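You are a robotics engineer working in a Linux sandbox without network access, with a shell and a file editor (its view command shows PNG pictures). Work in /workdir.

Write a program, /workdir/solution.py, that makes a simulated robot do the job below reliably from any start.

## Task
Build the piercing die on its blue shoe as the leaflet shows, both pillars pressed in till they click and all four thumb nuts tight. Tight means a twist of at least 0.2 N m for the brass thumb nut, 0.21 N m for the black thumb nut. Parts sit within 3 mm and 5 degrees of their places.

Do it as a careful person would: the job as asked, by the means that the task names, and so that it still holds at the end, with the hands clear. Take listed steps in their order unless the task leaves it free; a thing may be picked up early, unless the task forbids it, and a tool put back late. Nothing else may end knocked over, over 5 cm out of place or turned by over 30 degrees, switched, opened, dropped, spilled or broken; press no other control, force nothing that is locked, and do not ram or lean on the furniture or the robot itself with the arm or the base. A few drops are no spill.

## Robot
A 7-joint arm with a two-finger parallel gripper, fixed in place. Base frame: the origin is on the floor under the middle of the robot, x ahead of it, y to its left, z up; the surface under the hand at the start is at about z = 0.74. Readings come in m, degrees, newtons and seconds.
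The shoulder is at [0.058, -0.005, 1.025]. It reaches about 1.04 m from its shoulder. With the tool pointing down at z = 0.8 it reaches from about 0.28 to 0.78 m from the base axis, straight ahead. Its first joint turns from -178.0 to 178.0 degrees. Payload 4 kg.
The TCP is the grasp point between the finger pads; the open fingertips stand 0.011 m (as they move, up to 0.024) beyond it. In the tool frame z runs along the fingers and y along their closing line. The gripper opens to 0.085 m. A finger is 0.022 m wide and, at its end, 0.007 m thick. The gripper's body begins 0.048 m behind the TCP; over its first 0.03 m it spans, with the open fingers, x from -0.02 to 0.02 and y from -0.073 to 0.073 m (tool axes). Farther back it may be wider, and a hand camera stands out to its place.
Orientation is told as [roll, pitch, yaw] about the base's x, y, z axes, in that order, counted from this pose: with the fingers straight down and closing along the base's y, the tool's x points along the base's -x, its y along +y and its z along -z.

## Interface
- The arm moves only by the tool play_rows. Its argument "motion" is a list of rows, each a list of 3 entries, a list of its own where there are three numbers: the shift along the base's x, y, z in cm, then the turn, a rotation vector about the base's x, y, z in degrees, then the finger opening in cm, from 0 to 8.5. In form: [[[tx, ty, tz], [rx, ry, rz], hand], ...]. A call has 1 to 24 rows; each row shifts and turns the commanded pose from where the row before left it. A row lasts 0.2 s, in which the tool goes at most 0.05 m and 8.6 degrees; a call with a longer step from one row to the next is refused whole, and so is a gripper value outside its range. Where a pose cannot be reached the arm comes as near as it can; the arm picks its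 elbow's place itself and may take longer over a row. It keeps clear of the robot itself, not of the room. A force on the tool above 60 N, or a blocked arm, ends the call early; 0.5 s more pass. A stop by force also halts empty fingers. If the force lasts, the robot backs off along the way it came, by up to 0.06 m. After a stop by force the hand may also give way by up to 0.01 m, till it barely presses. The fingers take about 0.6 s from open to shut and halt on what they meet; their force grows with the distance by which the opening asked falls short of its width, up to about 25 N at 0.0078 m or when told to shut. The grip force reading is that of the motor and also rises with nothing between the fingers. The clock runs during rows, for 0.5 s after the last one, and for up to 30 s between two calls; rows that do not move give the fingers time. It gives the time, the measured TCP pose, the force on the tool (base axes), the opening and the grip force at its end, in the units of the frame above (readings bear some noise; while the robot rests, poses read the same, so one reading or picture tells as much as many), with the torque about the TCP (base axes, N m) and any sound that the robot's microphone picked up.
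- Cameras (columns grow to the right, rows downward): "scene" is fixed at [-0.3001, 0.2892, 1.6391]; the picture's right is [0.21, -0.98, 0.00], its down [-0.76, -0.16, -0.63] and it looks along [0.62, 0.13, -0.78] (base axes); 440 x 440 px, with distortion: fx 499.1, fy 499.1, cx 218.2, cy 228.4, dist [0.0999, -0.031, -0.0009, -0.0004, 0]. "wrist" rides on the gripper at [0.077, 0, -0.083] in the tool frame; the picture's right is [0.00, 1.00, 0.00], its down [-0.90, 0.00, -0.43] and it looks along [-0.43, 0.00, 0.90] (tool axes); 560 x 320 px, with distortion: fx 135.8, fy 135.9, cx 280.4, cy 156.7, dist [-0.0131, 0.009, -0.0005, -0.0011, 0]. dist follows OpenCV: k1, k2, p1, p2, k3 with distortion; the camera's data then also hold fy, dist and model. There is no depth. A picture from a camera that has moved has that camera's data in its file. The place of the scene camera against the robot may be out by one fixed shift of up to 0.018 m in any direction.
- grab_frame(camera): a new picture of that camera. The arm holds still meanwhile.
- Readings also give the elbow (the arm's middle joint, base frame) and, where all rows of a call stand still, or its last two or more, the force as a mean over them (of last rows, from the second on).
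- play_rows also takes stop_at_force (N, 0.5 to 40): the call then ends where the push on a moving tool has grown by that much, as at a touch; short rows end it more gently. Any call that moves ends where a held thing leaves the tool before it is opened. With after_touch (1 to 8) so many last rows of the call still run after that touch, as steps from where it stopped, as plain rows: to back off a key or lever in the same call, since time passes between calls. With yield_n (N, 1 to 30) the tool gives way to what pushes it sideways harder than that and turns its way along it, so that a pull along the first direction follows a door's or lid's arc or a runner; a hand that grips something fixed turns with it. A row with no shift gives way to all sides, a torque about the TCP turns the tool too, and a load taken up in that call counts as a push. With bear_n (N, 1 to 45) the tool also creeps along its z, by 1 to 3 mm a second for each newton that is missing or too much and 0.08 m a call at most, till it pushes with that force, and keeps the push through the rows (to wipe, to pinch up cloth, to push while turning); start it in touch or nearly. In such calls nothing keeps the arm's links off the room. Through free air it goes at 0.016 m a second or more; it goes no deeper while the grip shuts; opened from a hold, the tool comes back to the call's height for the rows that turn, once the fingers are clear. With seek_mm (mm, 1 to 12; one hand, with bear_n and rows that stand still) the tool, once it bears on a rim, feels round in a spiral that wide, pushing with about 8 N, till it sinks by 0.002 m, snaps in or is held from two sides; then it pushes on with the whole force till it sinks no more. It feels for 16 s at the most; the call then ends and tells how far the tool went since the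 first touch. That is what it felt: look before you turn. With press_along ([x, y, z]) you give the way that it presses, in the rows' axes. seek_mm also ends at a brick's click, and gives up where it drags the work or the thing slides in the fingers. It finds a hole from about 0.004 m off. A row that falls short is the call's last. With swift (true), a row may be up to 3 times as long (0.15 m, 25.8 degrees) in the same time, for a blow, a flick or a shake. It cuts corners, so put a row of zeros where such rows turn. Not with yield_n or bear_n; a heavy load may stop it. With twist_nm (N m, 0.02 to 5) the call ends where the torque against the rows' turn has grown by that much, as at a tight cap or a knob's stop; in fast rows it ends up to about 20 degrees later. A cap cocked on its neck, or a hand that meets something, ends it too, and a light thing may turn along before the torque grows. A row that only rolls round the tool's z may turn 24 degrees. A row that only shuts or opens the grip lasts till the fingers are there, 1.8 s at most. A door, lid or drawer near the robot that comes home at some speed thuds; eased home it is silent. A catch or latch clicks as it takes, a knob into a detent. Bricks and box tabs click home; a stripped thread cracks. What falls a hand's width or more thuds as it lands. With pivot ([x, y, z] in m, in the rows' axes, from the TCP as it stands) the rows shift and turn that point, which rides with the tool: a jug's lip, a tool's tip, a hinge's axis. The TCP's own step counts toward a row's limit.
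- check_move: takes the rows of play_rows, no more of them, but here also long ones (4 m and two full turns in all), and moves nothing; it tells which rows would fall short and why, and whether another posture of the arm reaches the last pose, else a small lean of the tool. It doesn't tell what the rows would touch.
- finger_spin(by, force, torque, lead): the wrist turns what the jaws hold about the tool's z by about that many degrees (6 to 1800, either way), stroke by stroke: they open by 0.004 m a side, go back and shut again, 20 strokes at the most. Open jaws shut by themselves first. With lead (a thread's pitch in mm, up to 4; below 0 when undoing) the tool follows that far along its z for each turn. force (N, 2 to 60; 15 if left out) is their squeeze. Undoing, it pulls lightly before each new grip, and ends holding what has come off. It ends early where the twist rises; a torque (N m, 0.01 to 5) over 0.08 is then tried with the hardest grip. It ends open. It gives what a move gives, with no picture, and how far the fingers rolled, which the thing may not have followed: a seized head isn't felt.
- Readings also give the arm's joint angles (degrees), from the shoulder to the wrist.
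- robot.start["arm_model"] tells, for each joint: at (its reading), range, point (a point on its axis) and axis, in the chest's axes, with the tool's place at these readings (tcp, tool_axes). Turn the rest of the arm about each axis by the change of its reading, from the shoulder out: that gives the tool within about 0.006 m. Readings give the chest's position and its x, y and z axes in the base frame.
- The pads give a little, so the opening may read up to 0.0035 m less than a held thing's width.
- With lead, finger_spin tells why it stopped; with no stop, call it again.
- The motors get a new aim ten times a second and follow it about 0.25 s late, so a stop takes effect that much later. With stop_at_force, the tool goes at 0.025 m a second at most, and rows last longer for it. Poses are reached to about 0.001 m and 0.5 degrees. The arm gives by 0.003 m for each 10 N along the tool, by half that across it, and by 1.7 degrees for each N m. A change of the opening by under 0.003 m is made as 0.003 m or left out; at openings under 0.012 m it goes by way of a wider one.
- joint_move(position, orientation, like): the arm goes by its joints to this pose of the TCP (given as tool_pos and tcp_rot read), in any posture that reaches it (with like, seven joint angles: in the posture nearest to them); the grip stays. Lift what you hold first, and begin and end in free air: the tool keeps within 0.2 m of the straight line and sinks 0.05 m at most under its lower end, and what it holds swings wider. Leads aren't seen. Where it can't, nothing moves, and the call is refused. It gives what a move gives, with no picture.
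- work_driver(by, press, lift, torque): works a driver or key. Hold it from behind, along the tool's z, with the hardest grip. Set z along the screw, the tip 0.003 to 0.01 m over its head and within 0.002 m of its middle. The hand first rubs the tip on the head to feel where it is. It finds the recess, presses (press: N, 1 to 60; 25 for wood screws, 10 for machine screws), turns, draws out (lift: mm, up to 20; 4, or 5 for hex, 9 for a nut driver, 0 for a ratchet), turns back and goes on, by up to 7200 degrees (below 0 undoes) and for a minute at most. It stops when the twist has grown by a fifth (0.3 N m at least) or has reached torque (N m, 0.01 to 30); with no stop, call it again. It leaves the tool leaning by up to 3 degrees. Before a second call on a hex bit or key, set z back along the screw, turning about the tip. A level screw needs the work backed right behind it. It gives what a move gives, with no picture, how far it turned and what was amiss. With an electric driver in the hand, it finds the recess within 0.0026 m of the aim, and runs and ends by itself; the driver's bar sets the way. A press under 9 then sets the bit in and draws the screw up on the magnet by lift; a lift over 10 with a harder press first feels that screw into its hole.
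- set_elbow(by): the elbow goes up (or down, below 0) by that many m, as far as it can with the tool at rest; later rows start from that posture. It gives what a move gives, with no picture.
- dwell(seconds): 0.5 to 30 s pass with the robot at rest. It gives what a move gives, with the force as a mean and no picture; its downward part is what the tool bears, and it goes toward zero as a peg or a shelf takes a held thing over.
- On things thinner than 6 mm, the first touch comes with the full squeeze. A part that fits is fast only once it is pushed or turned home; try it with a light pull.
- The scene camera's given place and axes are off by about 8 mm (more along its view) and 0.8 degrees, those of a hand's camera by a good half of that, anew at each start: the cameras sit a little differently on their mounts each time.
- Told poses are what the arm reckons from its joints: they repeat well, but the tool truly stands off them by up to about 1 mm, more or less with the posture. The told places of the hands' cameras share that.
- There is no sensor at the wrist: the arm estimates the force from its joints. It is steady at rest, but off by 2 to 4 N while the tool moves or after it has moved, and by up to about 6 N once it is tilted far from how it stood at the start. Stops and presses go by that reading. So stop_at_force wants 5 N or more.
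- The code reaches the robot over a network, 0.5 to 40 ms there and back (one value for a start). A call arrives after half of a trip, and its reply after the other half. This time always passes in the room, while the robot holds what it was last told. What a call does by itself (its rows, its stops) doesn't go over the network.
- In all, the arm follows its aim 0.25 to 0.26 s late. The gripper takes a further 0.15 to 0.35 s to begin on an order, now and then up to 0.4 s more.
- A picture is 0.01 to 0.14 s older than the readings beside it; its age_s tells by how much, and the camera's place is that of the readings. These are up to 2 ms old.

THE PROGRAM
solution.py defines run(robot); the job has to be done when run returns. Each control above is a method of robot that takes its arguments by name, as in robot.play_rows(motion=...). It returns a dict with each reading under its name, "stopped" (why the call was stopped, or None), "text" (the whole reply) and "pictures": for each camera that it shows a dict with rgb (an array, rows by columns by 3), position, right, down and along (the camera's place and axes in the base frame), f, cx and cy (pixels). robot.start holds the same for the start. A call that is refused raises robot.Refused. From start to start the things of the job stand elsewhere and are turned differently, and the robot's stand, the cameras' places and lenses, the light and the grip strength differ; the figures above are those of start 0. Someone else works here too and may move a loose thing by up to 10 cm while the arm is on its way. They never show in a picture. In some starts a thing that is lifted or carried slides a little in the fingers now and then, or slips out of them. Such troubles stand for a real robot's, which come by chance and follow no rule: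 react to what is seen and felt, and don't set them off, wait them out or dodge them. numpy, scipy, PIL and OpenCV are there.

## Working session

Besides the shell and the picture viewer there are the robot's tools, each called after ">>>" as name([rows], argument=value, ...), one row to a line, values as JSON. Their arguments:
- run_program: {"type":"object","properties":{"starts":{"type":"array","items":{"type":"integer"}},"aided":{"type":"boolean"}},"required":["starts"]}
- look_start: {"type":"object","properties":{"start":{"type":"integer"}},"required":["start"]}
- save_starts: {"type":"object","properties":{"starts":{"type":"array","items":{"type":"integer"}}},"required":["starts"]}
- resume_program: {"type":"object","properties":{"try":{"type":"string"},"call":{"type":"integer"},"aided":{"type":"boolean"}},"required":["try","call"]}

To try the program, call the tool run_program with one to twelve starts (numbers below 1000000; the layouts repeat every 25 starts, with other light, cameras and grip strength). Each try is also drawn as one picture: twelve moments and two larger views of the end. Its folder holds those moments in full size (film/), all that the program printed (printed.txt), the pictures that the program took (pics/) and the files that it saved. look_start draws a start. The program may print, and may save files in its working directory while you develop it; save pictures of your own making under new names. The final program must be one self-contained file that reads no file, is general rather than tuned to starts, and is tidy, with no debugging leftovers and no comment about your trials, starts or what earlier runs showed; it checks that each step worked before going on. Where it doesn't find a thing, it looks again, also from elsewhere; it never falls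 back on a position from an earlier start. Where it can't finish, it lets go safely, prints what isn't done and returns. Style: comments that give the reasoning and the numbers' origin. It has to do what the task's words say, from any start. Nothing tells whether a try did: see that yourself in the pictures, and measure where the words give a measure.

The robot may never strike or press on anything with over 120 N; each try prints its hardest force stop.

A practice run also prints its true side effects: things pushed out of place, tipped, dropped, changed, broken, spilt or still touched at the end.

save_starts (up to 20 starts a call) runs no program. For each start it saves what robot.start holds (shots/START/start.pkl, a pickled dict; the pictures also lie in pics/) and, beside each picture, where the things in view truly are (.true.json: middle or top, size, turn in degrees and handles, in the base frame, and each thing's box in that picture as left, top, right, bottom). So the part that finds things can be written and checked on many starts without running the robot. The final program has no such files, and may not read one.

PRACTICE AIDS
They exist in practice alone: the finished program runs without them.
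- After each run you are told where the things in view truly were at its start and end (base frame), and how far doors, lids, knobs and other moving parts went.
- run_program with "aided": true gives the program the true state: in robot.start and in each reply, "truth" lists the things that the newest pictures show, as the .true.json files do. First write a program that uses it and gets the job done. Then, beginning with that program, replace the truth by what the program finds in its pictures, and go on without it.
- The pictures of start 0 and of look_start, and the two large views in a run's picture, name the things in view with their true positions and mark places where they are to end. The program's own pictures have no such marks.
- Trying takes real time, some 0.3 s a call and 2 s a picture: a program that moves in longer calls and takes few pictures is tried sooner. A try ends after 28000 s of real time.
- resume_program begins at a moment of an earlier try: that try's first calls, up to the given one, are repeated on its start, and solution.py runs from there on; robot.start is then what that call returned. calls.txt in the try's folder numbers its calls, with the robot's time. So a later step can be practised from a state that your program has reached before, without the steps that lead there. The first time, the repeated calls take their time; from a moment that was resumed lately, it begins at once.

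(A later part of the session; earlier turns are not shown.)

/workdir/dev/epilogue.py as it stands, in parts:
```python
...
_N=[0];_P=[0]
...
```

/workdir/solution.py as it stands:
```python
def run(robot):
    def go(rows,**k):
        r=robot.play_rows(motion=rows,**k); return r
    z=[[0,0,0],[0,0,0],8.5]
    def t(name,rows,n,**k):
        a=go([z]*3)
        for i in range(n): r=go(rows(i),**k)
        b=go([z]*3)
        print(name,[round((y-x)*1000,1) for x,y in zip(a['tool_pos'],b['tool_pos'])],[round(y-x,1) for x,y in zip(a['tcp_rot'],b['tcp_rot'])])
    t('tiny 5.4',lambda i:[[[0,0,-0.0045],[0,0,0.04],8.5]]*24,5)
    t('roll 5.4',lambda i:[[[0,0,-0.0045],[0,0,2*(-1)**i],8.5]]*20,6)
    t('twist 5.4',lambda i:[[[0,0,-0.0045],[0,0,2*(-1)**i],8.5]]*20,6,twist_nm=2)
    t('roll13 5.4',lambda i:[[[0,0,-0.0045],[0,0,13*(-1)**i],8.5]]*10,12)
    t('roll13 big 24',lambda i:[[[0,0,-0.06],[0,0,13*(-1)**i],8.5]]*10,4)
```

```bash
cd /workdir; cat dev/src/j_job.py
```

```text
# ---------------------------------------------------------------------------------------------
# Building
# ---------------------------------------------------------------------------------------------

HOSTS = {BUTTON: BLOCK, PUNCH: HOLDER, SHANK: HOLDER, BLACK_NUT: HOLDER}  # the others sit on the shoe
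THREAD_PITCH = 1.25 * MM  # M8
TRIES = 10
# Where a round part is set down in turn till it finds its hole, along the pads and across them.
# The chamfers catch it from about 1 mm off, and shutting has centred it across the pads.
PECKS = np.array([(0, 0), (1.3, 0), (-1.3, 0), (0.6, 1.1), (-0.6, -1.1), (0.6, -1.1), (-0.6, 1.1), (2.6, 0), (-2.6, 0),
                  (2, 1.1), (-2, -1.1), (2, -1.1), (-2, 1.1), (3.9, 0), (-3.9, 0), (5.2, 0), (-5.2, 0)]) * MM


class Builder(Scout):
    def __init__(self, robot):
        super().__init__(robot)
        self.origin = None  # where the fingers took the load
        self.shunned = []  # grasps that have failed on the present part
        self.at_seat = False  # whether the present part may have been left at its seat

    def build(self):
        self.learn_the_workplace()
        for part, places, height, entry in STEPS:
            for place in places:
                self.install(Seat(part, place, height, entry))

    def install(self, seat):
        """Gets one part into its seat. After any mishap it looks at the seat and the board anew."""
        world, part, reason = self.world, seat.part, "it could not be taken in a way that fits"
        self.shunned, self.at_seat, self.arm.clicked, stale = [], False, False, False
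        for _ in range(TRIES):
            try:
                if not (self.at_seat and self.recover_at(seat)):
                    if stale or not any(thing.shape is part for thing in world.loose):
                        stale = False
                        self.look_for(part)
                    if not self.fetch_and_fit(seat):
                        continue
                world.built.append(Thing(part, world.shoe.pose @ seat.local))
                world.map_ground()
                return
            except Lost:
                raise
            except (Trouble, self.robot.Refused) as trouble:
                if DEBUG: print('TROUBLE', trouble)
                reason, stale = trouble, True
                self.let_go()
        raise Trouble(f"{part.name}: {reason}")

    def fetch_and_fit(self, seat):
        """Fits the handiest of the loose parts and returns True, or else moves one to where it
        can be taken better and returns False."""
        world = self.world
        things = [thing for thing in world.loose if thing.shape is seat.part]
        plans = [(plan, thing) for thing in things
                 for plan in [plan_carry(thing, world, at_seat(seat, world), seat.entry + 0.015, self.shunned)] if plan]
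        if not plans:
            self.move_aside(things)
            return False
        (pick, put), thing = min(plans, key=lambda entry: sum(stop.cost for stop in entry[0]))
        if DEBUG: print('plan', seat.part.name, round(pick.cost, 1), round(put.cost, 1), 'lean', round(angle_between(pick.tool.axis, -UP)), round(angle_between(put.tool.axis, -UP)), 'wrist', round(wrist_angle(pick.tool)), round(wrist_angle(put.tool)))
        self.take(thing, pick)
        self.lift()
        self.at_seat = True
        self.go(put.tool.raised(seat.entry + 0.012 - self.early(seat, put)))
        if seat.part in TIGHT:
            self.screw_on(seat)
        else:
            self.insert(seat, put)
        if abs(self.settle(seat, self.find_at(seat, [self.look()])[0])) > 2 * MM:
            raise Trouble("it is not home")
        return True

    def early(self, seat, put):
        """How far over its seat the plan lets go of the part."""
        return (put.tool @ put.hold.inv()).p[2] - self.world.shoe.pose(seat.local.p)[2]

    def move_aside(self, things):
        world = self.world
        for thing in things:
            plan = plan_carry(thing, world, set_aside(thing, world), 0.04, self.shunned)
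            slide = plan is None and not thing.shape.round
            plan = plan_drag(thing, world) if slide else plan
            if plan:
                break
        else:
            raise Trouble("the fingers have no room to take it")
        pick, put = plan
        if DEBUG: print('aside', thing.shape.name, round(pick.cost, 1), round(put.cost, 1), 'lean', round(angle_between(pick.tool.axis, -UP)), round(angle_between(put.tool.axis, -UP)), 'wrist', round(wrist_angle(pick.tool)), round(wrist_angle(put.tool)), 'tilt', round((put.tool @ put.hold.inv()).tilt))
        self.take(thing, pick)
        if slide:
            self.arm.move(self.arm.aim.shifted(put.tool.p - pick.tool.p), 4 * MM)
        else:
            self.lift()
            self.go(put.tool.raised(0.03))
            self.arm.feel(put.tool.p[2] + 6 * MM, 8, 5 * MM)
            self.arm.feel(put.tool.p[2] - 0.5 * MM)
        moved = Thing(thing.shape, self.arm.pose @ self.load.pose)
        self.release(put.opening)
        self.study(moved)

    def take(self, thing, pick):
        """Looks at the thing once more from just over it, as it may have been moved, and grips it."""
        arm, world, part = self.arm, self.world, thing.shape
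        self.go(pick.tool.raised(HOVER), pick.opening)
        pose = seen_again(thing, world, self.look())
        world.loose.remove(thing)
        if pose is None:
            raise Trouble("it is no longer where it was")
        tool = pose @ thing.pose.inv() @ pick.tool
        if DEBUG: print('take', ((pose.p - thing.pose.p) * 1000).round(1), 'joints', np.round(arm.joints))
        arm.move(tool.at_height(arm.aim.p[2]))
        self.shunned.append(tool)
        arm.feel(tool.p[2], 8, 4 * MM)
        if arm.pose.p[2] > tool.p[2] + 2.5 * MM:
            raise Trouble("the fingers met something on the way down")
        arm.grip(0.0)
        if DEBUG: print('grip', arm.width, ((arm.pose.p - tool.p) * 1000).round(1))
        # The pads give, so the opening reads up to 3.5 mm less than the part's width.
        if not -4 * MM < arm.width - part.width < 2 * MM:
            raise Trouble("the fingers did not close on it squarely")
        # Shutting centres and squares the part; along the pads it stays where it lay.
        off = arm.pose.inv() @ tool
        pitch = np.degrees(Rotation.from_matrix(off.R).as_rotvec()[1])
        self.load = Thing(part, Pose(off.p * [1, 0, 1], turn([0, 1, 0], pitch)) @ pick.hold.inv())
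        self.origin = arm.aim
        tipped = thing.pose.tilt > 1
        self.gauge(self.look(), slack_of((1, 0.3, 0.5 if tipped else 0), (0, 2 if tipped else 0.3, 0)))

    def gauge(self, view, slack, carried=False):
        """Corrects the load's place in the fingers from a view. One view tells little about how far
        away the load is, so that is only changed if it has been carried and has clearly slid down."""
        tool, load = self.arm.pose, self.load
        pads = tool @ Pose(UP * (fingertip(load.shape.width) - load.shape.depth / 2))
        held = Thing(load.shape, tool @ load.pose)
        if carried:
            tries = [Thing(load.shape, pads @ Pose(R=turn([0, 1, 0], pitch)) @ pads.inv() @ held.pose) for pitch in (-4, 0, 4)]
            slides = (np.arange(-1, 2)[:, None, None] * tool.R[:, 0] - np.arange(2, 14)[:, None] * UP).reshape(-1, 3) * MM
            slid, score = search(tries, [view], slides)
            before = search([held], [view], box_corners(np.arange(-1, 2), [0], np.arange(-1, 3)) @ tool.R.T * MM)[1]
            if DEBUG: print('slide', round(score, 2), round(before, 2), ((slid.middle - held.middle) @ tool.R * 1000).round(1), round(slid.pose.angle_to(held.pose)), 'SLID' * bool(score > before + 0.08))
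            if score > before + 0.08:
                held, slack = slid, np.maximum(slack, slack_of((0.5, 0, 1), (0, 1, 0)))
        pose, share = refine(held, [view], slack, self.world.near(pads.p), (2, 1.5), pads)
        if DEBUG: print('gauge', ((pose(load.shape.middle) - tool(load.middle)) @ tool.R * 1000).round(1), round(pose.angle_to(tool @ load.pose), 1), round(share, 2))
        load.pose = tool.inv() @ pose

    def lift(self):
        """Straight up, which also draws a part out of its hole. The heaviest part weighs 8 N."""
        if self.arm.feel(self.arm.aim.p[2] + 0.04, 20, 5 * MM):
            raise Trouble("it does not come up" if self.holding() else "it slipped out of the fingers")

    def holding(self):
        return self.load is not None and self.arm.opening == 0 and self.arm.width > self.load.shape.width - 5 * MM

    def release(self, opening, rise=0.04):
        self.arm.grip(opening)
        self.load = None
        self.arm.play(line(self.arm.aim, self.arm.aim.raised(0.012), 6 * MM))
        self.arm.move(drawn_in(self.arm.aim.raised(rise - 0.012)))

    def let_go(self):
        """Puts a held part back where it came from, unless it is stuck, and takes the hand away."""
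        arm = self.arm
        arm.grip(arm.opening)
        if self.holding() and not arm.feel(arm.aim.p[2] + 0.03, 20, 5 * MM):
            with contextlib.suppress(Trouble, self.robot.Refused):
                self.go(self.origin.raised(0.04))
            if arm.feel(self.origin.p[2]) and self.holding() and not self.load.shape.stands:
                arm.seek(3, 8)
        arm.grip(max(arm.width + 7 * MM, arm.opening))
        self.load = None
        self.rest()

    def seat_in(self, seat, views, load=()):
        """The seat's pose as the views have it, from the edges of what it lies on."""
        world = self.world
        host = next((thing for thing in world.built if thing.shape is HOSTS.get(seat.part)), world.shoe)
        seen, share = refine(host, views, slack_of((1.5, 1.5, 0.5), (0, 0, 0.5)), [world.shoe, *world.built, *load])
        if DEBUG: print('aim', (((seen @ host.pose.inv() @ world.shoe.pose @ seat.local).p - world.shoe.pose(seat.local.p)) @ world.shoe.pose.R * 1000).round(1), round(wrap(seen.yaw - host.pose.yaw), 2), round(share, 2), [round(t.pose.tilt, 1) for t in load])
        return seen @ host.pose.inv() @ world.shoe.pose @ seat.local

    def aim_at(self, seat):
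        """The tool pose that puts the load on its seat. One view shows both, so the errors of the
        camera and of the arm's posture cancel."""
        part, view = seat.part, self.look()
        if not self.holding():
            raise Trouble("it slipped out of the fingers")
        self.gauge(view, slack_of((0.5, 0.3, 0), (0, 0.7, 0)), carried=True)
        held = Thing(part, self.arm.pose @ self.load.pose)
        target = self.seat_in(seat, [view], [held])
        if part.round:
            target.R = swing(held.pose.axis, UP) @ held.pose.R
        elif abs(wrap(target.yaw - held.pose.yaw)) > 90:
            target = target @ level((0, 0, 0), 180)
        return target @ self.load.pose.inv()

    def enter(self, seat, tool):
        """Starts the load in its hole or on its studs; tool is the pose that would seat it. A plate
        feels round for them. That would swing a round part between the pads, so this is lifted
        and set down again instead. True if it has gone in."""
        arm, mouth = self.arm, tool.p[2] + seat.entry
        axes = turn(UP, tool_yaw(tool))[:, :2]
        for peck in PECKS if seat.part.round else PECKS[:1]:
            arm.move(tool.at_height(arm.aim.p[2]).shifted(axes @ peck))
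            arm.feel(mouth - 4.5 * MM)
            above = arm.pose.p[2] - mouth
            if DEBUG: print('peck', (peck * 1000).round(1), round(above * 1000, 1))
            if not self.holding():
                raise Trouble("it slipped out of the fingers")
            if above > 2.5 * MM:
                # It touches early, so it hangs that much lower than was thought.
                self.load.pose = self.load.pose.shifted(-above * tool.R[2])
                return False
            for reach in () if seat.part.round else (2, 4):
                if arm.pose.p[2] > mouth - 3 * MM:
                    arm.seek(reach, 11)
                    if DEBUG: print('seek', round((arm.pose.p[2] - tool.p[2]) * 1000, 1), ((arm.pose.p - tool.p) * 1000).round(1)[:2], arm.stopped)
            if arm.pose.p[2] < mouth - 3 * MM:
                return True
            arm.play(line(arm.aim, arm.aim.at_height(mouth + 3 * MM), 5 * MM))
        return False

    def insert(self, seat, put):
        """Lowers the load into its seat. A round part that is well in is let go wherever it stops,
        as it may have slid in the fingers, and goes home more easily by itself."""
        arm, part, early = self.arm, seat.part, self.early(seat, put)
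        for _ in range(4):
            tool = self.aim_at(seat)
            # A part that is let go early stops there; the others go down till they bear.
            end, near = tool.p[2] + (early if early > MM else -3 * MM), tool.p[2] + early + 3.5 * MM
            arm.clicked = False
            if self.enter(seat, tool):
                arm.feel(end, 7, 3 * MM)
                if DEBUG: print('down', round((arm.pose.p[2] - tool.p[2]) * 1000, 1), ((arm.pose.p - tool.p) * 1000).round(1)[:2], np.round(arm.reply['wrist_force']))
                if arm.pose.p[2] > near and part is not PILLAR:
                    arm.seek(2, 11)
                    arm.feel(end, 10)
                    if DEBUG: print('seek', round((arm.pose.p[2] - tool.p[2]) * 1000, 1), ((arm.pose.p - tool.p) * 1000).round(1)[:2], arm.stopped)
                if part.round or arm.pose.p[2] <= near:
                    break
            if arm.feel(max(arm.pose.p[2] + 8 * MM, tool.p[2] + seat.entry + 0.012), 20, 5 * MM):
                raise Trouble("it has jammed")
        else:
            raise Trouble("it does not go in")
        if part is PILLAR and not arm.clicked:
            arm.press(28)  # such a fit takes up to 24 N
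            if DEBUG: print('press', round((arm.pose.p[2] - tool.p[2]) * 1000, 1), arm.clicked, np.round(arm.reply['wrist_force']))
        self.release(put.opening)

    def find_at(self, seat, views):
        """The part as it is at its seat, where it may stand high or, if a plate, cocked on its
        studs, and the score."""
        world, part = self.world, seat.part
        known = world.shoe.pose @ seat.local
        home = self.seat_in(seat, views, [Thing(part, known)])
        # Each step of the pitch moves a plate's ends by 2 mm.
        pitches = [0] if part.round else np.arange(-4, 5) * np.degrees(2 * MM / part.high[0])
        # The search starts 1 mm up, so that the block does not hide a flush button's rim.
        tries = [Thing(part, home @ Pose(UP * MM, turn([0, 1, 0], pitch))) for pitch in pitches]
        shifts = box_corners(*[np.arange(-1, 2) * 0.5 * MM] * 2, np.arange(-2, seat.entry / MM + 2) * MM)
        found, score = search(tries, views, shifts, world.built + [world.shoe])
        if DEBUG: print('seated', round(score, 2), ((found.pose.p - home.p) * 1000).round(1), round(found.pose.tilt, 1))
        return Thing(part, known @ home.inv() @ found.pose), score

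    def recover_at(self, seat):
        """After a mishap: True if the part is at its seat and could be got home. If it is there
        but will not go home, it counts as loose again."""
        world, part = self.world, seat.part
        with world.minding(Thing(part, world.shoe.pose @ seat.local.raised(min(seat.entry, 0.02)))):
            tools = views_round(Thing(part, world.shoe.pose @ seat.local), world)
            views = [view for tool in tools for view in self.look_from([tool])]
        if not views:
            return False
        self.follow_shoe(views)
        home = world.shoe.pose @ seat.local
        found, score = self.find_at(seat, views)
        if score < 0.3 or part is BUTTON and top_shows(found, views) < 0.4:
            return False
        world.loose = [thing for thing in world.loose if not overlap(thing, found)]
        if part in TIGHT and score > 0.45:
            left = max(found.pose.p[2] - home.p[2], 0)
            tool = tool_pose(home.p + UP * (left + part.foot + fingertip(part.width)), heading(home.p - SHOULDER) + 180)
            self.go(tool.raised(0.04), part.width + 0.012)
            self.arm.feel(tool.p[2])
            self.run_down(part, home.p, left)
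            found, _ = self.find_at(seat, [self.look()])
        height = self.settle(seat, found)
        if height > 2 * MM:
            found.pose = found.pose.raised(height - self.heights(seat, found).max())
            world.loose.append(found)
            if part.stands:
                self.move_aside([found])
        return abs(height) <= 2 * MM and (part not in TIGHT or score > 0.45)

    def heights(self, seat, found):
        """How far each of the part's touch points is over its place, as found."""
        spots = touch_points(seat.part)
        return (found.pose(spots) - (self.world.shoe.pose @ seat.local)(spots))[:, 2]

    def settle(self, seat, found):
        """Feels with the fingertips how high the part stands over its seat (far below 0 if it is
        not there), and presses it home if it has gone in at all. A cocked plate comes free when
        its high end is pressed. Returns the height that is left."""
        arm, part, home = self.arm, seat.part, self.world.shoe.pose @ seat.local
        highs = np.maximum(self.heights(seat, found), 0)
        if part is SPRING:
            return max(highs[0] - 2 * MM, 0)  # by eye, which is good to 2 mm; the pillar is in the fingers' way
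        for force in (25, 40):
            for i in np.argsort(-highs):
                top = home(touch_points(part)[i])
                with self.world.minding(Thing(part, home.raised(max(highs[i], 0)))):
                    highs[i] = self.touch(top + UP * max(highs[i], 0), range(0, 360, 15)) - top[2]
                if DEBUG: print('touched', round(highs[i] * 1000, 1))
                if (-2 * MM if part is PILLAR and not arm.clicked else 1.2 * MM) < highs[i] < seat.entry - 4 * MM:
                    arm.press(force)
                    highs[i] = arm.pose.p[2] - fingertip(0) - top[2]
                    if DEBUG: print('pressed', round(highs[i] * 1000, 1), arm.clicked)
            if highs.max() < 1.5 * MM and (part is not PILLAR or arm.clicked):
                break
        return highs.max()

    def screw_on(self, seat):
        """Starts the nut on its stud, and runs it down."""
        arm = self.arm
        for wobble in np.array([0.6, 1.3, 2.0]) * MM:
            tool = self.aim_at(seat)
            axis = tool(self.load.pose.p)
            arm.move(tool.raised(seat.entry + 5 * MM), 0.01)
            arm.feel(tool.p[2] + 2 * MM, 5, MM)
            if DEBUG: print('nut down', round((arm.pose.p[2] - tool.p[2]) * 1000, 1), ((arm.pose.p - tool.p) * 1000).round(1)[:2], np.round(arm.reply['wrist_force']), self.load.pose.p.round(4))
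            # The first stroke is about the nut's own axis, which circles a little to find the stud's tip.
            stroke = wrist_angle(arm.aim) + WRIST_RANGE
            circling = [(stroke * t, wobble * np.sin(np.pi * t) * bearing(1080 * t)) for t in np.arange(1, 37) / 36]
            arm.play([level(axis + aside - UP * THREAD_PITCH * angle / 360, -angle) @ Pose(-axis) @ arm.aim
                      for angle, aside in circling])
            arm.feel(tool.p[2] + 2 * MM, 5, MM)
            if DEBUG: print('first stroke', round((arm.pose.p[2] - tool.p[2]) * 1000, 1), np.round(arm.reply['wrist_force']))
            # A nut that is on does not let itself be pushed aside. (A pull would lift the holder.)
            start, before = arm.aim, arm.pose.p
            arm.play(line(start, start @ Pose((0, 4 * MM, 0)), 2 * MM))
            caught = np.linalg.norm(arm.pose.p - before) < 1.8 * MM
            if DEBUG: print('nudge', ((arm.pose.p - before) * 1000).round(1), caught, np.round(arm.reply['wrist_force']))
            if not self.holding():
                raise Trouble("it slipped out of the fingers")
            if caught and start.p[2] - tool.p[2] < seat.entry + 2 * MM:
                arm.move(start)
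                self.load = None
                return self.run_down(seat.part, axis, start.p[2] - tool.p[2])
            if arm.feel(tool.p[2] + seat.entry + 0.012, 15):
                break
            arm.roll(-stroke)
        raise Trouble("its thread does not catch")

    def run_down(self, part, axis, left):
        """Turns the nut, which has about `left` to go, down its stud in strokes till it is tight.
        The twist reading wanders by 0.1 N m, so it asks for more than the task does, and only
        believes it when three strokes in a row, each from a new grip, are stopped by it."""
        arm, opening, stops = self.arm, part.width + 6 * MM, 0
        for _ in range(24):
            arm.grip(opening)
            if wrist_angle(arm.aim) < -80:
                arm.roll(wrist_angle(arm.aim) - WRIST_RANGE)
            # The tool is on the stud's axis, with the fingertips at the foot of the nut's rim.
            centre = axis + UP * (part.foot + fingertip(part.width) + max(left, 0))
            arm.play([Pose(centre, swing(arm.aim.axis, -UP) @ arm.aim.R)] * 2)
            arm.grip(0.0)
            if arm.width < part.width - 5 * MM:
                raise Trouble("it is not on its stud")
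            before = wrist_angle(arm.aim)
            free = arm.roll(before + WRIST_RANGE, 8 if stops else 13, THREAD_PITCH, twist_nm=TIGHT[part] + 0.07)
            turned = before - wrist_angle(arm.aim)
            left -= THREAD_PITCH * turned / 360
            stops = 0 if free else stops + 1 if turned < 45 else 1
            if DEBUG: print('stroke', round(left * 1000, 1), round(before), round(turned), stops, arm.reply['torque'][2], np.round(arm.reply['wrist_force']), np.round(arm.joints), arm.width, arm.reply['grip_force'])
            if stops == 3:
                # A last pinch takes it to where the pads slip, at about 0.4 N m.
                arm.roll(15, 5)
                if DEBUG: print('pinch', arm.reply['torque'][2])
                return self.release(opening)
        raise Trouble("it does not get tight")


def run(robot):
    builder = Builder(robot)
    try:
        builder.build()
        print("The die is built.")
    except (Trouble, robot.Refused) as trouble:
        built = builder.world.built if builder.world else []
        parts = [part.name for part, places, _, _ in STEPS for _ in places][len(built):]
        print(f"Stopped: {trouble}. Not fitted: {', '.join(parts)}.")
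    builder.let_go()
```

```bash
cd /workdir; cat dev/build.py dev/epilogue.py dev/t21.py dev/tri.sh dev/lib.py
```

```text
"""python3 build.py [dev [N [RUN K]]] : writes /workdir/solution.py; dev keeps the DEBUG lines and logs; N = stop after N parts; RUN K = for resume_program at the start of part K of RUN"""
import glob,sys,re,pickle
src='\n\n'.join(open(f).read().rstrip('\n')+'\n' for f in sorted(glob.glob('/workdir/dev/src/[a-r]_*.py')))
if len(sys.argv)>1:
    res=f'/workdir/runs/{sys.argv[3]}/w/{sys.argv[4]}.pkl' if len(sys.argv)>3 else None
    if res: print('call',pickle.load(open(res,'rb'))['call'])
    src+='\n\nSTOP_AFTER=%s\nRESUME=%r\n'%(sys.argv[2] if len(sys.argv)>2 else 99,res)+open('/workdir/dev/epilogue.py').read()
else:
    src=''.join(l for l in src.splitlines(True) if 'if DEBUG' not in l)
    assert 'DEBUG' not in src
open('/workdir/solution.py','w').write(src)
compile(src,'solution.py','exec'); print(len(src.splitlines()),'lines')
import builtins,pickle,time,traceback,os
DEBUG=True
_T0=time.time(); _B=[]; _F=[]
def print(*a,**k):
    if not _F: _F.append(open('log.txt','w'))
    builtins.print(round(_B[0].arm.reply['time']) if _B else 0,f'[{_N[0]}|{_P[0]}]',*[str(x).replace('np.float64','') for x in a],file=_F[0],flush=True)
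_N=[0];_P=[0]
class Counting:
    def __init__(s,r): s.r=r; s.start=r.start; s.Refused=r.Refused
    def __getattr__(s,k):
        f=getattr(s.r,k)
        def g(**kw):
            _N[0]+=1; out=f(**kw)
            if out.get('heard') or (out.get('stopped') and ('left the tool' in out['stopped'] or not any(x in kw for x in('stop_at_force','twist_nm','seek_mm')))): print('   <',k,out.get('heard'),out.get('stopped'))
            return out
        return g
def _dump(t): return t and (t.shape.name,t.pose.p,t.pose.R)
def _wd(w): return w and dict(fixed=[_dump(t) for t in(w.shoe,w.board,w.rack,w.leaflet)],built=[_dump(t) for t in w.built],loose=[_dump(t) for t in w.loose])
def _look(self):
    picture=self.robot.grab_frame(camera='wrist')['pictures']['wrist']
    d=dict(picture); d['read']={k:v for k,v in self.arm.reply.items() if k not in('pictures','truth')}; d['mount']=self.mount; d['wood']=self.wood; d['load']=_dump(self.load)
    d['world']=_wd(self.world)
    os.makedirs('v',exist_ok=True); pickle.dump(d,open(f'v/{_P[0]}.pkl','wb')); _P[0]+=1
    view=View(picture,self.arm.pose,self.arm.width,self.mount)
    return view if self.wood is None else view.colours(self.wood)
Scout.look=_look
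class _Done(Exception): pass
_install=Builder.install
_K=[0]
def _inst(self,seat):
    _K[0]+=1
    if _K[0]<=len(self.world.built): return
    if len(self.world.built)>=STOP_AFTER: raise _Done
    os.makedirs('w',exist_ok=True); pickle.dump(dict(world=_wd(self.world),mount=self.mount,wood=self.wood,call=_N[0]),open(f'w/{len(self.world.built)}.pkl','wb'))
    print('==',len(self.world.built),seat.part.name,(seat.local.p*1000).round()[0]); _install(self,seat)
Builder.install=_inst
_init=Builder.__init__
def _i(self,robot): _init(self,robot); _B.append(self)
Builder.__init__=_i
if RESUME:
    def _learn(self):
        d=pickle.load(open(RESUME,'rb')); W=d['world']; _N[0]=d.get('call',0)
        SH={s.name:s for s in [SHOE,BOARD,RACK,LEAFLET]+[x[0] for x in STEPS]}
        th=lambda d: Thing(SH[d[0]],Pose(d[1],d[2]))
        f=[th(x) for x in W['fixed']]; w=self.world=World(f[0]); w.board,w.rack,w.leaflet=f[1:]
        w.built=[th(x) for x in W['built']]; w.loose=[th(x) for x in W['loose']]; w.map_ground()
        self.mount,self.wood=d['mount'],d['wood']; self.arm.opening=min(self.arm.width,FULL_OPEN)
    Builder.learn_the_workplace=_learn
_run=run
def run(robot):
    try: _run(Counting(robot))
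    except _Done: print('stop')
    except Exception: print(traceback.format_exc()); builtins.print(traceback.format_exc()[-600:])
    print('END'); builtins.print(len(_B[0].world.built) if _B[0].world else None,'built')
_play=Arm.play
def _pl(self,poses,**o):
    j0=np.round(self.joints); ok=_play(self,poses,**o)
    if not ok and self.stopped==OUT_OF_REACH:
        f=lambda p:(p.p.round(3).tolist(),round(tool_yaw(p)),round(angle_between(p.axis,-UP)),round(wrist_angle(p)),round(strain(p),1))
        print('   SHORT',len(poses),'from',j0,'to',np.round(self.joints),'want',f(poses[-1]),'got',f(self.pose),self.reply['text'].split('out of reach')[1].split('\n')[0])
        pickle.dump([(p.p,p.R) for p in poses],open(f'short{_N[0]}.pkl','wb'))
    return ok
Arm.play=_pl
"""planner coverage for lying shaft parts"""
from lib import *
rng=np.random.default_rng(1)
import re,collections
for r in sys.argv[1].split(','):
  for K,part in ((0,PIN),(8,PILLAR),(14,PUNCH)):
    W=pickle.load(open(f'/workdir/runs/{r}/w/{K}.pkl','rb'))['world']; f=[Thing(SH[x[0]],Pose(x[1],x[2])) for x in W['fixed']]
    th=lambda x:Thing(SH[x[0]],Pose(x[1],x[2]))
    w=World(f[0]); w.board,w.rack,w.leaflet=f[1:]; w.built=[th(x) for x in W['built']]; w.loose=[th(x) for x in W['loose']]; w.map_ground()
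    w.loose.remove([t for t in w.loose if t.shape is part][0])
    seat=[Seat(p,pl,h,e) for p,pls,h,e in STEPS for pl in pls][K]; out=[]; t0=time.time()
    while len(out)<int(sys.argv[2]):
        c=w.rack.pose((rng.normal(0.03,.1),rng.normal(0,.09),0))
        t=placed(part,c,turn(UP,rng.uniform(0,360))@turn([0,1,0],{PIN:90,PILLAR:93.3,PUNCH:86}[part])); t.pose=t.pose.shifted(w.ground.rest(t,NO_SHIFT)[0])
        if any(overlap(t,o) for o in w.standing()) or np.ptp(w.ground.under(t.pose(part.corners)))>0.002: continue
        w.loose.append(t)
        p=plan_carry(t,w,at_seat(seat,w),seat.entry+.015)
        if p: out.append(f'{angle_between(p[0].tool.axis,-UP):.0f}/{angle_between(p[1].tool.axis,-UP):.0f}')
        else:
            p=plan_carry(t,w,set_aside(t,w),.04)
            if not p: out.append('NONE%s'%(w.shoe.pose.inv()(t.middle)*1000).round().astype(int))
            else:
                t.pose=p[1].tool@p[1].hold.inv(); q=plan_carry(t,w,at_seat(seat,w),seat.entry+.015); out.append('aside'+('+' if q else 'X'))
        w.loose.remove(t)
    print(r,part.name,round((time.time()-t0)/len(out),1),'s',*out,flush=True)
#!/bin/bash
# triage: ./tri.sh RUN
for d in /workdir/runs/$1_start*; do echo "=== $(basename $d) $(grep -c '==' $d/log.txt) parts, $(tail -1 $d/log.txt | cut -d' ' -f1) s"; grep -E "TROUBLE|Stopped|SHORT|SLID|go again|aside|Error|==|thud" $d/log.txt | sed 's/stopped in row/row/; s/; the commanded.*//; s/Not fitted.*//' | cut -c1-${2:-130} | awk '/==/{h=$0;next}{if(h){print h;h=""};print}' | head -${3:-14}; done
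import glob,pickle,time,json,sys,os
sys.path.insert(0,'/workdir/dev')
for _f in sorted(glob.glob('/workdir/dev/src/[a-r]_*.py')): exec(compile(open(_f).read(),_f,'exec'))
from v import grid,up,save,load
def oldview(s,mount=np.zeros(9)):
    r=s['read']; T=Pose(r['tool_pos'],Rotation.from_euler('xyz',r['tcp_rot'],degrees=True).as_matrix()@TOOL_DOWN)
    return View(s,T,r['width'],mount)
def draw(view,things,k=3,others=(),crop=None,mask=True,gain=1.3):
    im=np.clip(up(view.rgb,k)*gain,0,255).astype('u1').copy()
    if mask:
        for c in cv2.findContours(cv2.resize(view.free,None,fx=k,fy=k,interpolation=cv2.INTER_NEAREST),cv2.RETR_LIST,cv2.CHAIN_APPROX_SIMPLE)[0]: cv2.polylines(im,[c],True,(255,0,255),1)
    for t in things:
        P,T,vis=t.shape.outline(t.pose.inv()(view.camera.p)[None]); W=t.pose(P[0,vis[0]])
        for o in others:
            if o is not t: W=W[~o.hides(view.camera.p,W+unit(view.camera.p-W)*MM)]
        for u in view.project(W):
            if abs(u).max()<2000: cv2.circle(im,tuple(np.round(((u+.5)*k-.5)*16).astype(int)),14,(0,255,0),-1,cv2.LINE_AA,4)
    if crop is not None:
        c=np.round((view.project(crop[0])+.5)*k).astype(int); h=crop[1]*k
        im=np.pad(im,((h,h),(h,h),(0,0))); c=np.clip(c,0,[im.shape[1]-2*h,im.shape[0]-2*h]); im=im[c[1]:c[1]+2*h,c[0]:c[0]+2*h]
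    return im
def truth(s):
    out=[]
    for k in (s%25,s%25+25):
        for c in('scene','wrist'):
            f=f'/workdir/shots/{k}/pics/000_{c}.true.json'
            if os.path.exists(f):
                for t in json.load(open(f))['things']:
                    if not any(t['name']==o['name'] and np.linalg.norm(np.subtract(t['centre'],o['centre']))<0.006 for o in out): out.append(t)
    return out
def true_shoe(s):
    pin=[t for t in truth(s) if t['name']=='stop pin'][0]
    return (level(pin['centre'],pin['yaw'])@Pose([0.2,-0.08,0])).at_height(0.774)

def survey_of(run):
    S=load(run); c=pickle.load(open(f'/workdir/runs/{run}/cal2.pkl','rb'))
    return [oldview(s,c['mount']) for s in S],Thing(SHOE,Pose(c['p'],c['R'])),S
RUNS=['014_start0']+[f'015_start{i}' for i in (1,2,3,4,30,6,7)]+['014_start8']+[f'015_start{i}' for i in (9,10,11,12)]
def start_of(r): return int(r.split('start')[1])
DEBUG=False
SH={s.name:s for s in [SHOE,BOARD,RACK,LEAFLET]+[x[0] for x in STEPS]}
def _th(d): return d and Thing(SH[d[0]],Pose(d[1],d[2]))
def pic(run,n,mount=None):
    d=pickle.load(open(f'/workdir/runs/{run}/v/{n}.pkl','rb')); v=oldview(d,d['mount'] if mount is None else mount); v.d=d
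    if d['wood'] is not None: v.colours(d['wood'])
    v.load=_th(d['load']); v.held=v.load and Thing(v.load.shape,v.tool@v.load.pose)
    return v
def world_at(run,n):
    W=pic(run,n).d['world']; f=[_th(x) for x in W['fixed']]; w=World(f[0]); w.board,w.rack,w.leaflet=f[1:]
    w.built=[_th(x) for x in W['built']]; w.loose=[_th(x) for x in W['loose']]
    if w.rack: w.map_ground()
    return w
```

```bash
cd /workdir; python3 - <<'E'
import re
s=open('dev/epilogue.py').read()
s=s.replace("mount=self.mount,wood=self.wood,call=_N[0])","mount=self.mount,wood=self.wood,call=_N[0],clutter=self.world.clutter.astype(np.float16))")
s=s.replace("self.mount,self.wood=d['mount'],d['wood'];","self.mount,self.wood=d['mount'],d['wood']; w.clutter=d['clutter'].astype(np.float32) if 'clutter' in d else None;")
open('dev/epilogue.py','w').write(s)
E
python3 dev/build.py dev; cd dev; (python3 t10.py > ../tmp/t10.out 2>&1 &) ; cat t10.py | head -30
```

```text
2157 lines
from lib import *
import lib
ALL=[p for p,pl,_,_ in STEPS for _ in pl]
def world_of(r,dbg=False):
    V,shoe,S=survey_of(r)
    wood=tint_of_wood(shoe,V[5:])
    for v in V: v.colours(wood)
    w=World(shoe); w.board=find_board(shoe,V[5:]); w.leaflet=find_leaflet(w.board,V[1:5]); w.rack=find_rack(w.board,shoe,V[5:]); w.map_ground()
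    lib.DEBUG=dbg
    w.doubt=find_parts(ALL,w,V[5:]); return w,V
if __name__=='__main__':
  for r in (sys.argv[2:] or RUNS):
    t=time.time(); w,V=world_of(r,sys.argv[1]=='1'); I=w.shoe.pose.inv()
    print(r,'%.0fs'%(time.time()-t),end='')
    T=truth(start_of(r)); out=[]; miss=list(ALL)
    for th in w.loose:
        miss.remove(th.shape); c=[t for t in T if t['name']==th.shape.name]; d=min([np.linalg.norm(t['centre']-th.middle) for t in c]+[1])
        if d>0.0035 and (th.shape not in (BLACK_NUT,BRASS_NUT) or d<0.03) or th.pose.tilt>1: out.append(f"{th.shape.name}{(I(th.middle)*1000).round()} d{d*1000:.0f} t{th.pose.tilt:.0f}")
    print('   ',*out,'MISSING',[m.name for m in miss],'DOUBT',*[f'{t.shape.name}{(I(t.middle)*1000).round()}t{t.pose.tilt:.0f}' for t in w.doubt])
    w.ground=None; pickle.dump([(x.shape.name,x.pose.p,x.pose.R) for x in [w.shoe,w.board,w.rack,w.leaflet]+w.loose+w.doubt[:len(miss)]],open(f'/workdir/tmp/world{start_of(r)}.pkl','wb'))
```

>>> run_program(starts=[7])

```text
start 7: the program ran to its end; ended at 1505 s after 770 calls; force stops 0; side effects: none; picture: runs/027_start7/film.png
truly, at the start (base frame, m): die spring middle [0.768, 0.288, 0.779], turned 156.0 degrees; die spring middle [0.585, 0.418, 0.779], turned -97.0 degrees; die block middle [0.059, 0.601, 0.76], turned 74.0 degrees; stripper plate middle [0.117, 0.444, 0.758], turned -63.0 degrees; punch holder middle [0.308, 0.336, 0.775], turned -45.0 degrees; shank plate middle [0.523, 0.099, 0.779], turned 138.0 degrees; stop pin middle [0.336, 0.647, 0.785], turned -45.0 degrees; die button middle [0.272, 0.464, 0.76], turned -19.0 degrees; piercing punch middle [0.187, 0.696, 0.785], turned -45.0 degrees; die button middle [0.438, 0.315, 0.76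], turned 167.0 degrees; piercing punch middle [0.23, 0.654, 0.785], turned -45.0 degrees; die button middle [0.524, 0.265, 0.76], turned 32.0 degrees; piercing punch middle [0.272, 0.612, 0.785], turned -45.0 degrees; guide pillar middle [0.24, 0.742, 0.825], turned -45.0 degrees; guide pillar middle [0.29, 0.693, 0.825], turned -45.0 degrees; brass thumb nut middle [0.45, 0.204, 0.759], turned 156.0 degrees
truly, at the end (base frame, m): die spring middle [0.491, 0.379, 0.807], turned 175.0 degrees; die spring middle [0.349, 0.52, 0.807], turned -83.0 degrees; die block middle [0.421, 0.449, 0.782], turned 135.0 degrees; stripper plate middle [0.421, 0.449, 0.796], turned -45.0 degrees; punch holder middle [0.42, 0.449, 0.857], turned -45.0 degrees; shank plate middle [0.42, 0.449, 0.88], turned -45.0 degrees; guide pillar middle [0.491, 0.378, 0.818], turned -76.0 degrees; guide pillar middle [0.35, 0.52, 0.818], turned -61.0 degrees; black thumb nut middle [0.385, 0.485, 0.879], turned -103.0 degrees; black thumb nut middle [0.455, 0.414, 0.879], turned 95.0 degrees; die parts board middle [0.385, 0.414, 0.761], turned -45.0 degrees; die shoe middle [0.42, 0.449, 0.781], turned -45.0 degrees
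19 built
```

```bash
cd /workdir; cat tmp/t10.out | tail -5; grep -vE "stroke|take|again|grip|gauge|slide|aim" runs/027_start7/log.txt | cut -c1-150 | head -150
```

```text
Traceback (most recent call last):
  File "/workdir/dev/t10.py", line 13, in <module>
    t=time.time(); w,V=world_of(r,sys.argv[1]=='1'); I=w.shoe.pose.inv()
                                  ~~~~~~~~^^^
IndexError: list index out of range
89 [39|16] study stripper plate -> ('stripper plate', (0.57), array([-211.1, -217.6,  -15.5]), (0.0), 63)
112 [48|19] study die spring -> ('die spring', (0.63), array([359.4, 132.3,   5.5]), (0.0), 131)
126 [55|22] study black thumb nut -> ('black thumb nut', (0.63), array([  77.9, -227.6,  -15. ]), (0.0), 219)
126 [55|22] == 0 stop pin 0.0
126 [55|22] plan stop pin 0.2 0.2 lean 10 10 wrist 9 -7
149 [67|25] peck [0. 0.] -4.6
150 [68|25] down 0.8 [0.1 0.3] [-0.  0.  6.]
154 [72|26] seated 0.56 [-0.5 -0.5  0. ] 0.0
162 [77|26] touched -0.3
162 [77|26] == 1 die block 0.0
162 [77|26] plan die block 0.0 1.0 lean 0 0 wrist -16 82
174 [85|28]    < play_rows None stopped in row 6: the held thing left the tool; the commanded pose is now the measured one
176 [85|28] TROUBLE it slipped out of the fingers
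212 [106|36] plan die block 1.0 1.0 lean 0 0 wrist -16 82
237 [119|39] peck [0. 0.] -4.4
242 [121|39] down -0.0 [-0.4 -0.1] [-2.  1. -2.]
245 [125|40] seated 0.62 [-0.5  0.5  3. ] 1.8
254 [130|40] touched -0.2
260 [133|40] touched -0.1
260 [133|40] == 2 die button -26.0
260 [133|40] plan die button 0.0 0.1 lean 0 0 wrist 0 51
272 [141|42]    < play_rows None stopped in row 8: the held thing left the tool; the commanded pose is now the measured one
274 [141|42] TROUBLE it slipped out of the fingers
309 [162|50] plan die button 0.0 0.1 lean 0 0 wrist -6 51
329 [174|53] peck [0. 0.] -4.7
330 [175|53] down 9.0 [0.  0.2] [-2.  5.  0.]
333 [179|54] seated 0.48 [ 0.5  0.5 -1. ] 0.0
342 [184|54] touched -0.2
342 [184|54] == 3 die button 0.0
342 [184|54] plan die button 0.0 0.1 lean 0 0 wrist 0 -6
364 [196|57] peck [0. 0.] -4.5
364 [197|57] down 9.1 [ 0.5 -0.2] [-1.  2. -0.]
368 [201|58] seated 0.38 [0.5 0.5 1. ] 0.0
376 [206|58] touched -0.2
376 [206|58] == 4 die button 26.0
376 [206|58] plan die button 0.0 0.1 lean 0 0 wrist 5 56
395 [218|61] peck [0. 0.] -4.5
396 [219|61] down 9.4 [ 0.4 -0.3] [-0.  1.  1.]
400 [223|62] seated 0.49 [ 0.5  0.5 -1. ] 0.0
408 [228|62] touched -0.4
408 [228|62] == 5 stripper plate 0.0
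408 [228|62] plan stripper plate 0.0 0.0 lean 0 0 wrist 33 82
432 [240|65] peck [0. 0.] -5.1
434 [241|65] down -0.6 [ 0.2 -0.1] [-1.  1.  3.]
438 [245|66] seated 0.49 [0.5 0.  0. ] 1.8
449 [250|66] touched -0.2
455 [253|66] touched -0.3
455 [253|66] == 6 brass thumb nut -50.0
455 [253|66] plan brass thumb nut 0.0 0.4 lean 0 0 wrist 2 139
479 [267|69] nut down 7.8 [ 0.  -0.2] [0. 1. 2.] [ 0.0017 -0.0001  0.0262]
490 [271|69] nudge [-0.1  0.   0. ] True [ 8.  3. -3.]
604 [321|69] pinch 0.18
608 [325|70] seated 0.64 [ 0.5 -0.5 -1. ] 0.0
618 [330|70] touched -0.1
618 [330|70] == 7 brass thumb nut 50.0
618 [330|70] plan brass thumb nut 0.0 0.4 lean 0 0 wrist -6 133
644 [344|73] nut down 7.1 [-0.5  0.2] [0. 4. 1.] [ 0.0017 -0.0003  0.0265]
655 [348|73] nudge [-0.1  0.   0. ] True [ 9.  7. -2.]
783 [406|73] pinch 0.29
787 [410|74] seated 0.71 [ 0.  0. -1.] 0.0
797 [415|74] touched -0.1
797 [415|74] == 8 guide pillar -100.0
797 [415|74] plan guide pillar 0.4 0.2 lean 10 10 wrist 4 -1
818 [427|77] peck [0. 0.] -4.7
820 [428|77] down 1.1 [-0.1  0.6] [-2.  0.  4.]
820 [429|77]    < play_rows snap None
824 [429|77] press -3.6 True [-2. -4. 20.]
828 [433|78] seated 0.44 [ 0.5 -0.5 -1. ] 0.0
836 [438|78] touched 0.1
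836 [438|78] == 9 guide pillar 100.0
836 [438|78] plan guide pillar 0.3 0.3 lean 20 20 wrist -2 4
861 [451|81] peck [0. 0.] -5.0
864 [453|81] down 1.4 [0.1 0.8] [-0.  0.  4.]
864 [454|81]    < play_rows snap None
868 [454|81] press -4.1 True [-4. -3. 20.]
872 [458|82] seated 0.48 [0.5 0.5 9. ] 0.0
881 [463|82] touched -0.2
881 [463|82] == 10 die spring -100.0
881 [463|82] plan die spring 0.0 0.0 lean 0 0 wrist 6 -1
903 [475|85] peck [0. 0.] -5.0
908 [476|85] down 0.1 [0.4 0.5] [-2.  2.  7.]
912 [480|86] seated 0.47 [ 0.  -0.5  0. ] 0.0
912 [480|86] == 11 die spring 100.0
912 [480|86] plan die spring 0.3 0.3 lean 20 20 wrist 4 4
937 [493|89] peck [0. 0.] -4.9
943 [495|89] down -0.4 [0.1 0.1] [ 0. -1.  4.]
947 [499|90] seated 0.61 [-0.5 -0.5 -1. ] 0.0
947 [499|90] == 12 punch holder 0.0
947 [499|90] plan punch holder 0.0 0.1 lean 0 0 wrist 81 84
970 [511|93] peck [0. 0.] -4.7
974 [513|93] down -0.3 [-0.3  0.2] [-2.  1.  2.]
978 [517|94] seated 0.43 [ 0.5  0.5 -1. ] 1.0
989 [522|94] touched -0.2
996 [525|94] touched -0.3
996 [525|94] == 13 piercing punch -26.0
996 [525|94] plan piercing punch 0.0 0.1 lean 0 0 wrist 4 51
1018 [537|97] peck [0. 0.] -4.5
1023 [538|97] down 0.7 [-0.   0.1] [-2.  1.  8.]
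1027 [542|98] seated 0.59 [-0.5  0.   4. ] 0.0
1036 [547|98] touched -0.3
1036 [547|98] == 14 piercing punch 0.0
1036 [547|98] plan piercing punch 0.1 0.1 lean 0 0 wrist -1 54
1060 [560|101] peck [0. 0.] -4.7
1065 [562|101] down 0.5 [0.3 0.6] [-1.  1.  6.]
1069 [566|102] seated 0.61 [ 0.  -0.5  2. ] 0.0
1079 [571|102] touched -0.3
1079 [571|102] == 15 piercing punch 26.0
1079 [571|102] plan piercing punch 0.2 0.8 lean 10 10 wrist -5 -69
1104 [584|105] peck [0. 0.] -4.4
1108 [585|105] down 4.2 [ 0.4 -0.2] [-1. -0.  2.]
1111 [589|106] seated 0.54 [-0.5 -0.5 -1. ] 0.0
1121 [594|106] touched 0.0
1121 [594|106] == 16 shank plate 0.0
1121 [594|106] plan shank plate 0.0 0.1 lean 0 0 wrist -54 84
1147 [607|109] peck [0. 0.] -5.2
1149 [608|109] down -0.2 [0.7 0.1] [-0.  1.  5.]
1153 [612|110] seated 0.61 [0.5 0.5 5. ] 1.8
1164 [617|110] touched 0.0
1171 [620|110] touched -0.2
1171 [620|110] == 17 black thumb nut -50.0
1171 [620|110] plan black thumb nut 0.0 0.4 lean 0 0 wrist 0 124
1198 [634|113] nut down 7.8 [-0.4 -0.5] [-1.  2. -1.] [ 0.0017 -0.0003  0.0257]
1208 [638|113] nudge [-0.7 -0.8  0.1] True [3. 3. 0.]
1322 [684|113] pinch 0.28
1325 [688|114] seated 0.57 [-0.5 -0.5  1. ] 0.0
1336 [693|114] touched -0.1
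1336 [693|114] == 18 black thumb nut 50.0
1336 [693|114] plan black thumb nut 0.0 0.4 lean 0 0 wrist -4 133
1363 [707|117] nut down 7.8 [-0.  -0.4] [-1.  4.  2.] [ 0.0014 -0.0005  0.0253]
1374 [711|117] nudge [-0.9  0.   0.3] True [ 6. -1. -1.]
1485 [757|117] pinch 0.25
1488 [761|118] seated 0.6 [0. 0. 0.] 0.0
1499 [766|118] touched 0.1
1499 [766|118] The die is built.
1505 [770|118] END
```

```bash
cd /workdir; cp -r dev/src dev/src_027; cd dev; sed -i 's/w.leaflet=find_leaflet(w.board,V\[1:5\])/w.leaflet=find_leaflet(shoe,V[1:5])/' t10.py; (python3 t10.py 0 > ../tmp/t10.out 2>&1 &) ; echo
```

```text
(no output)
```

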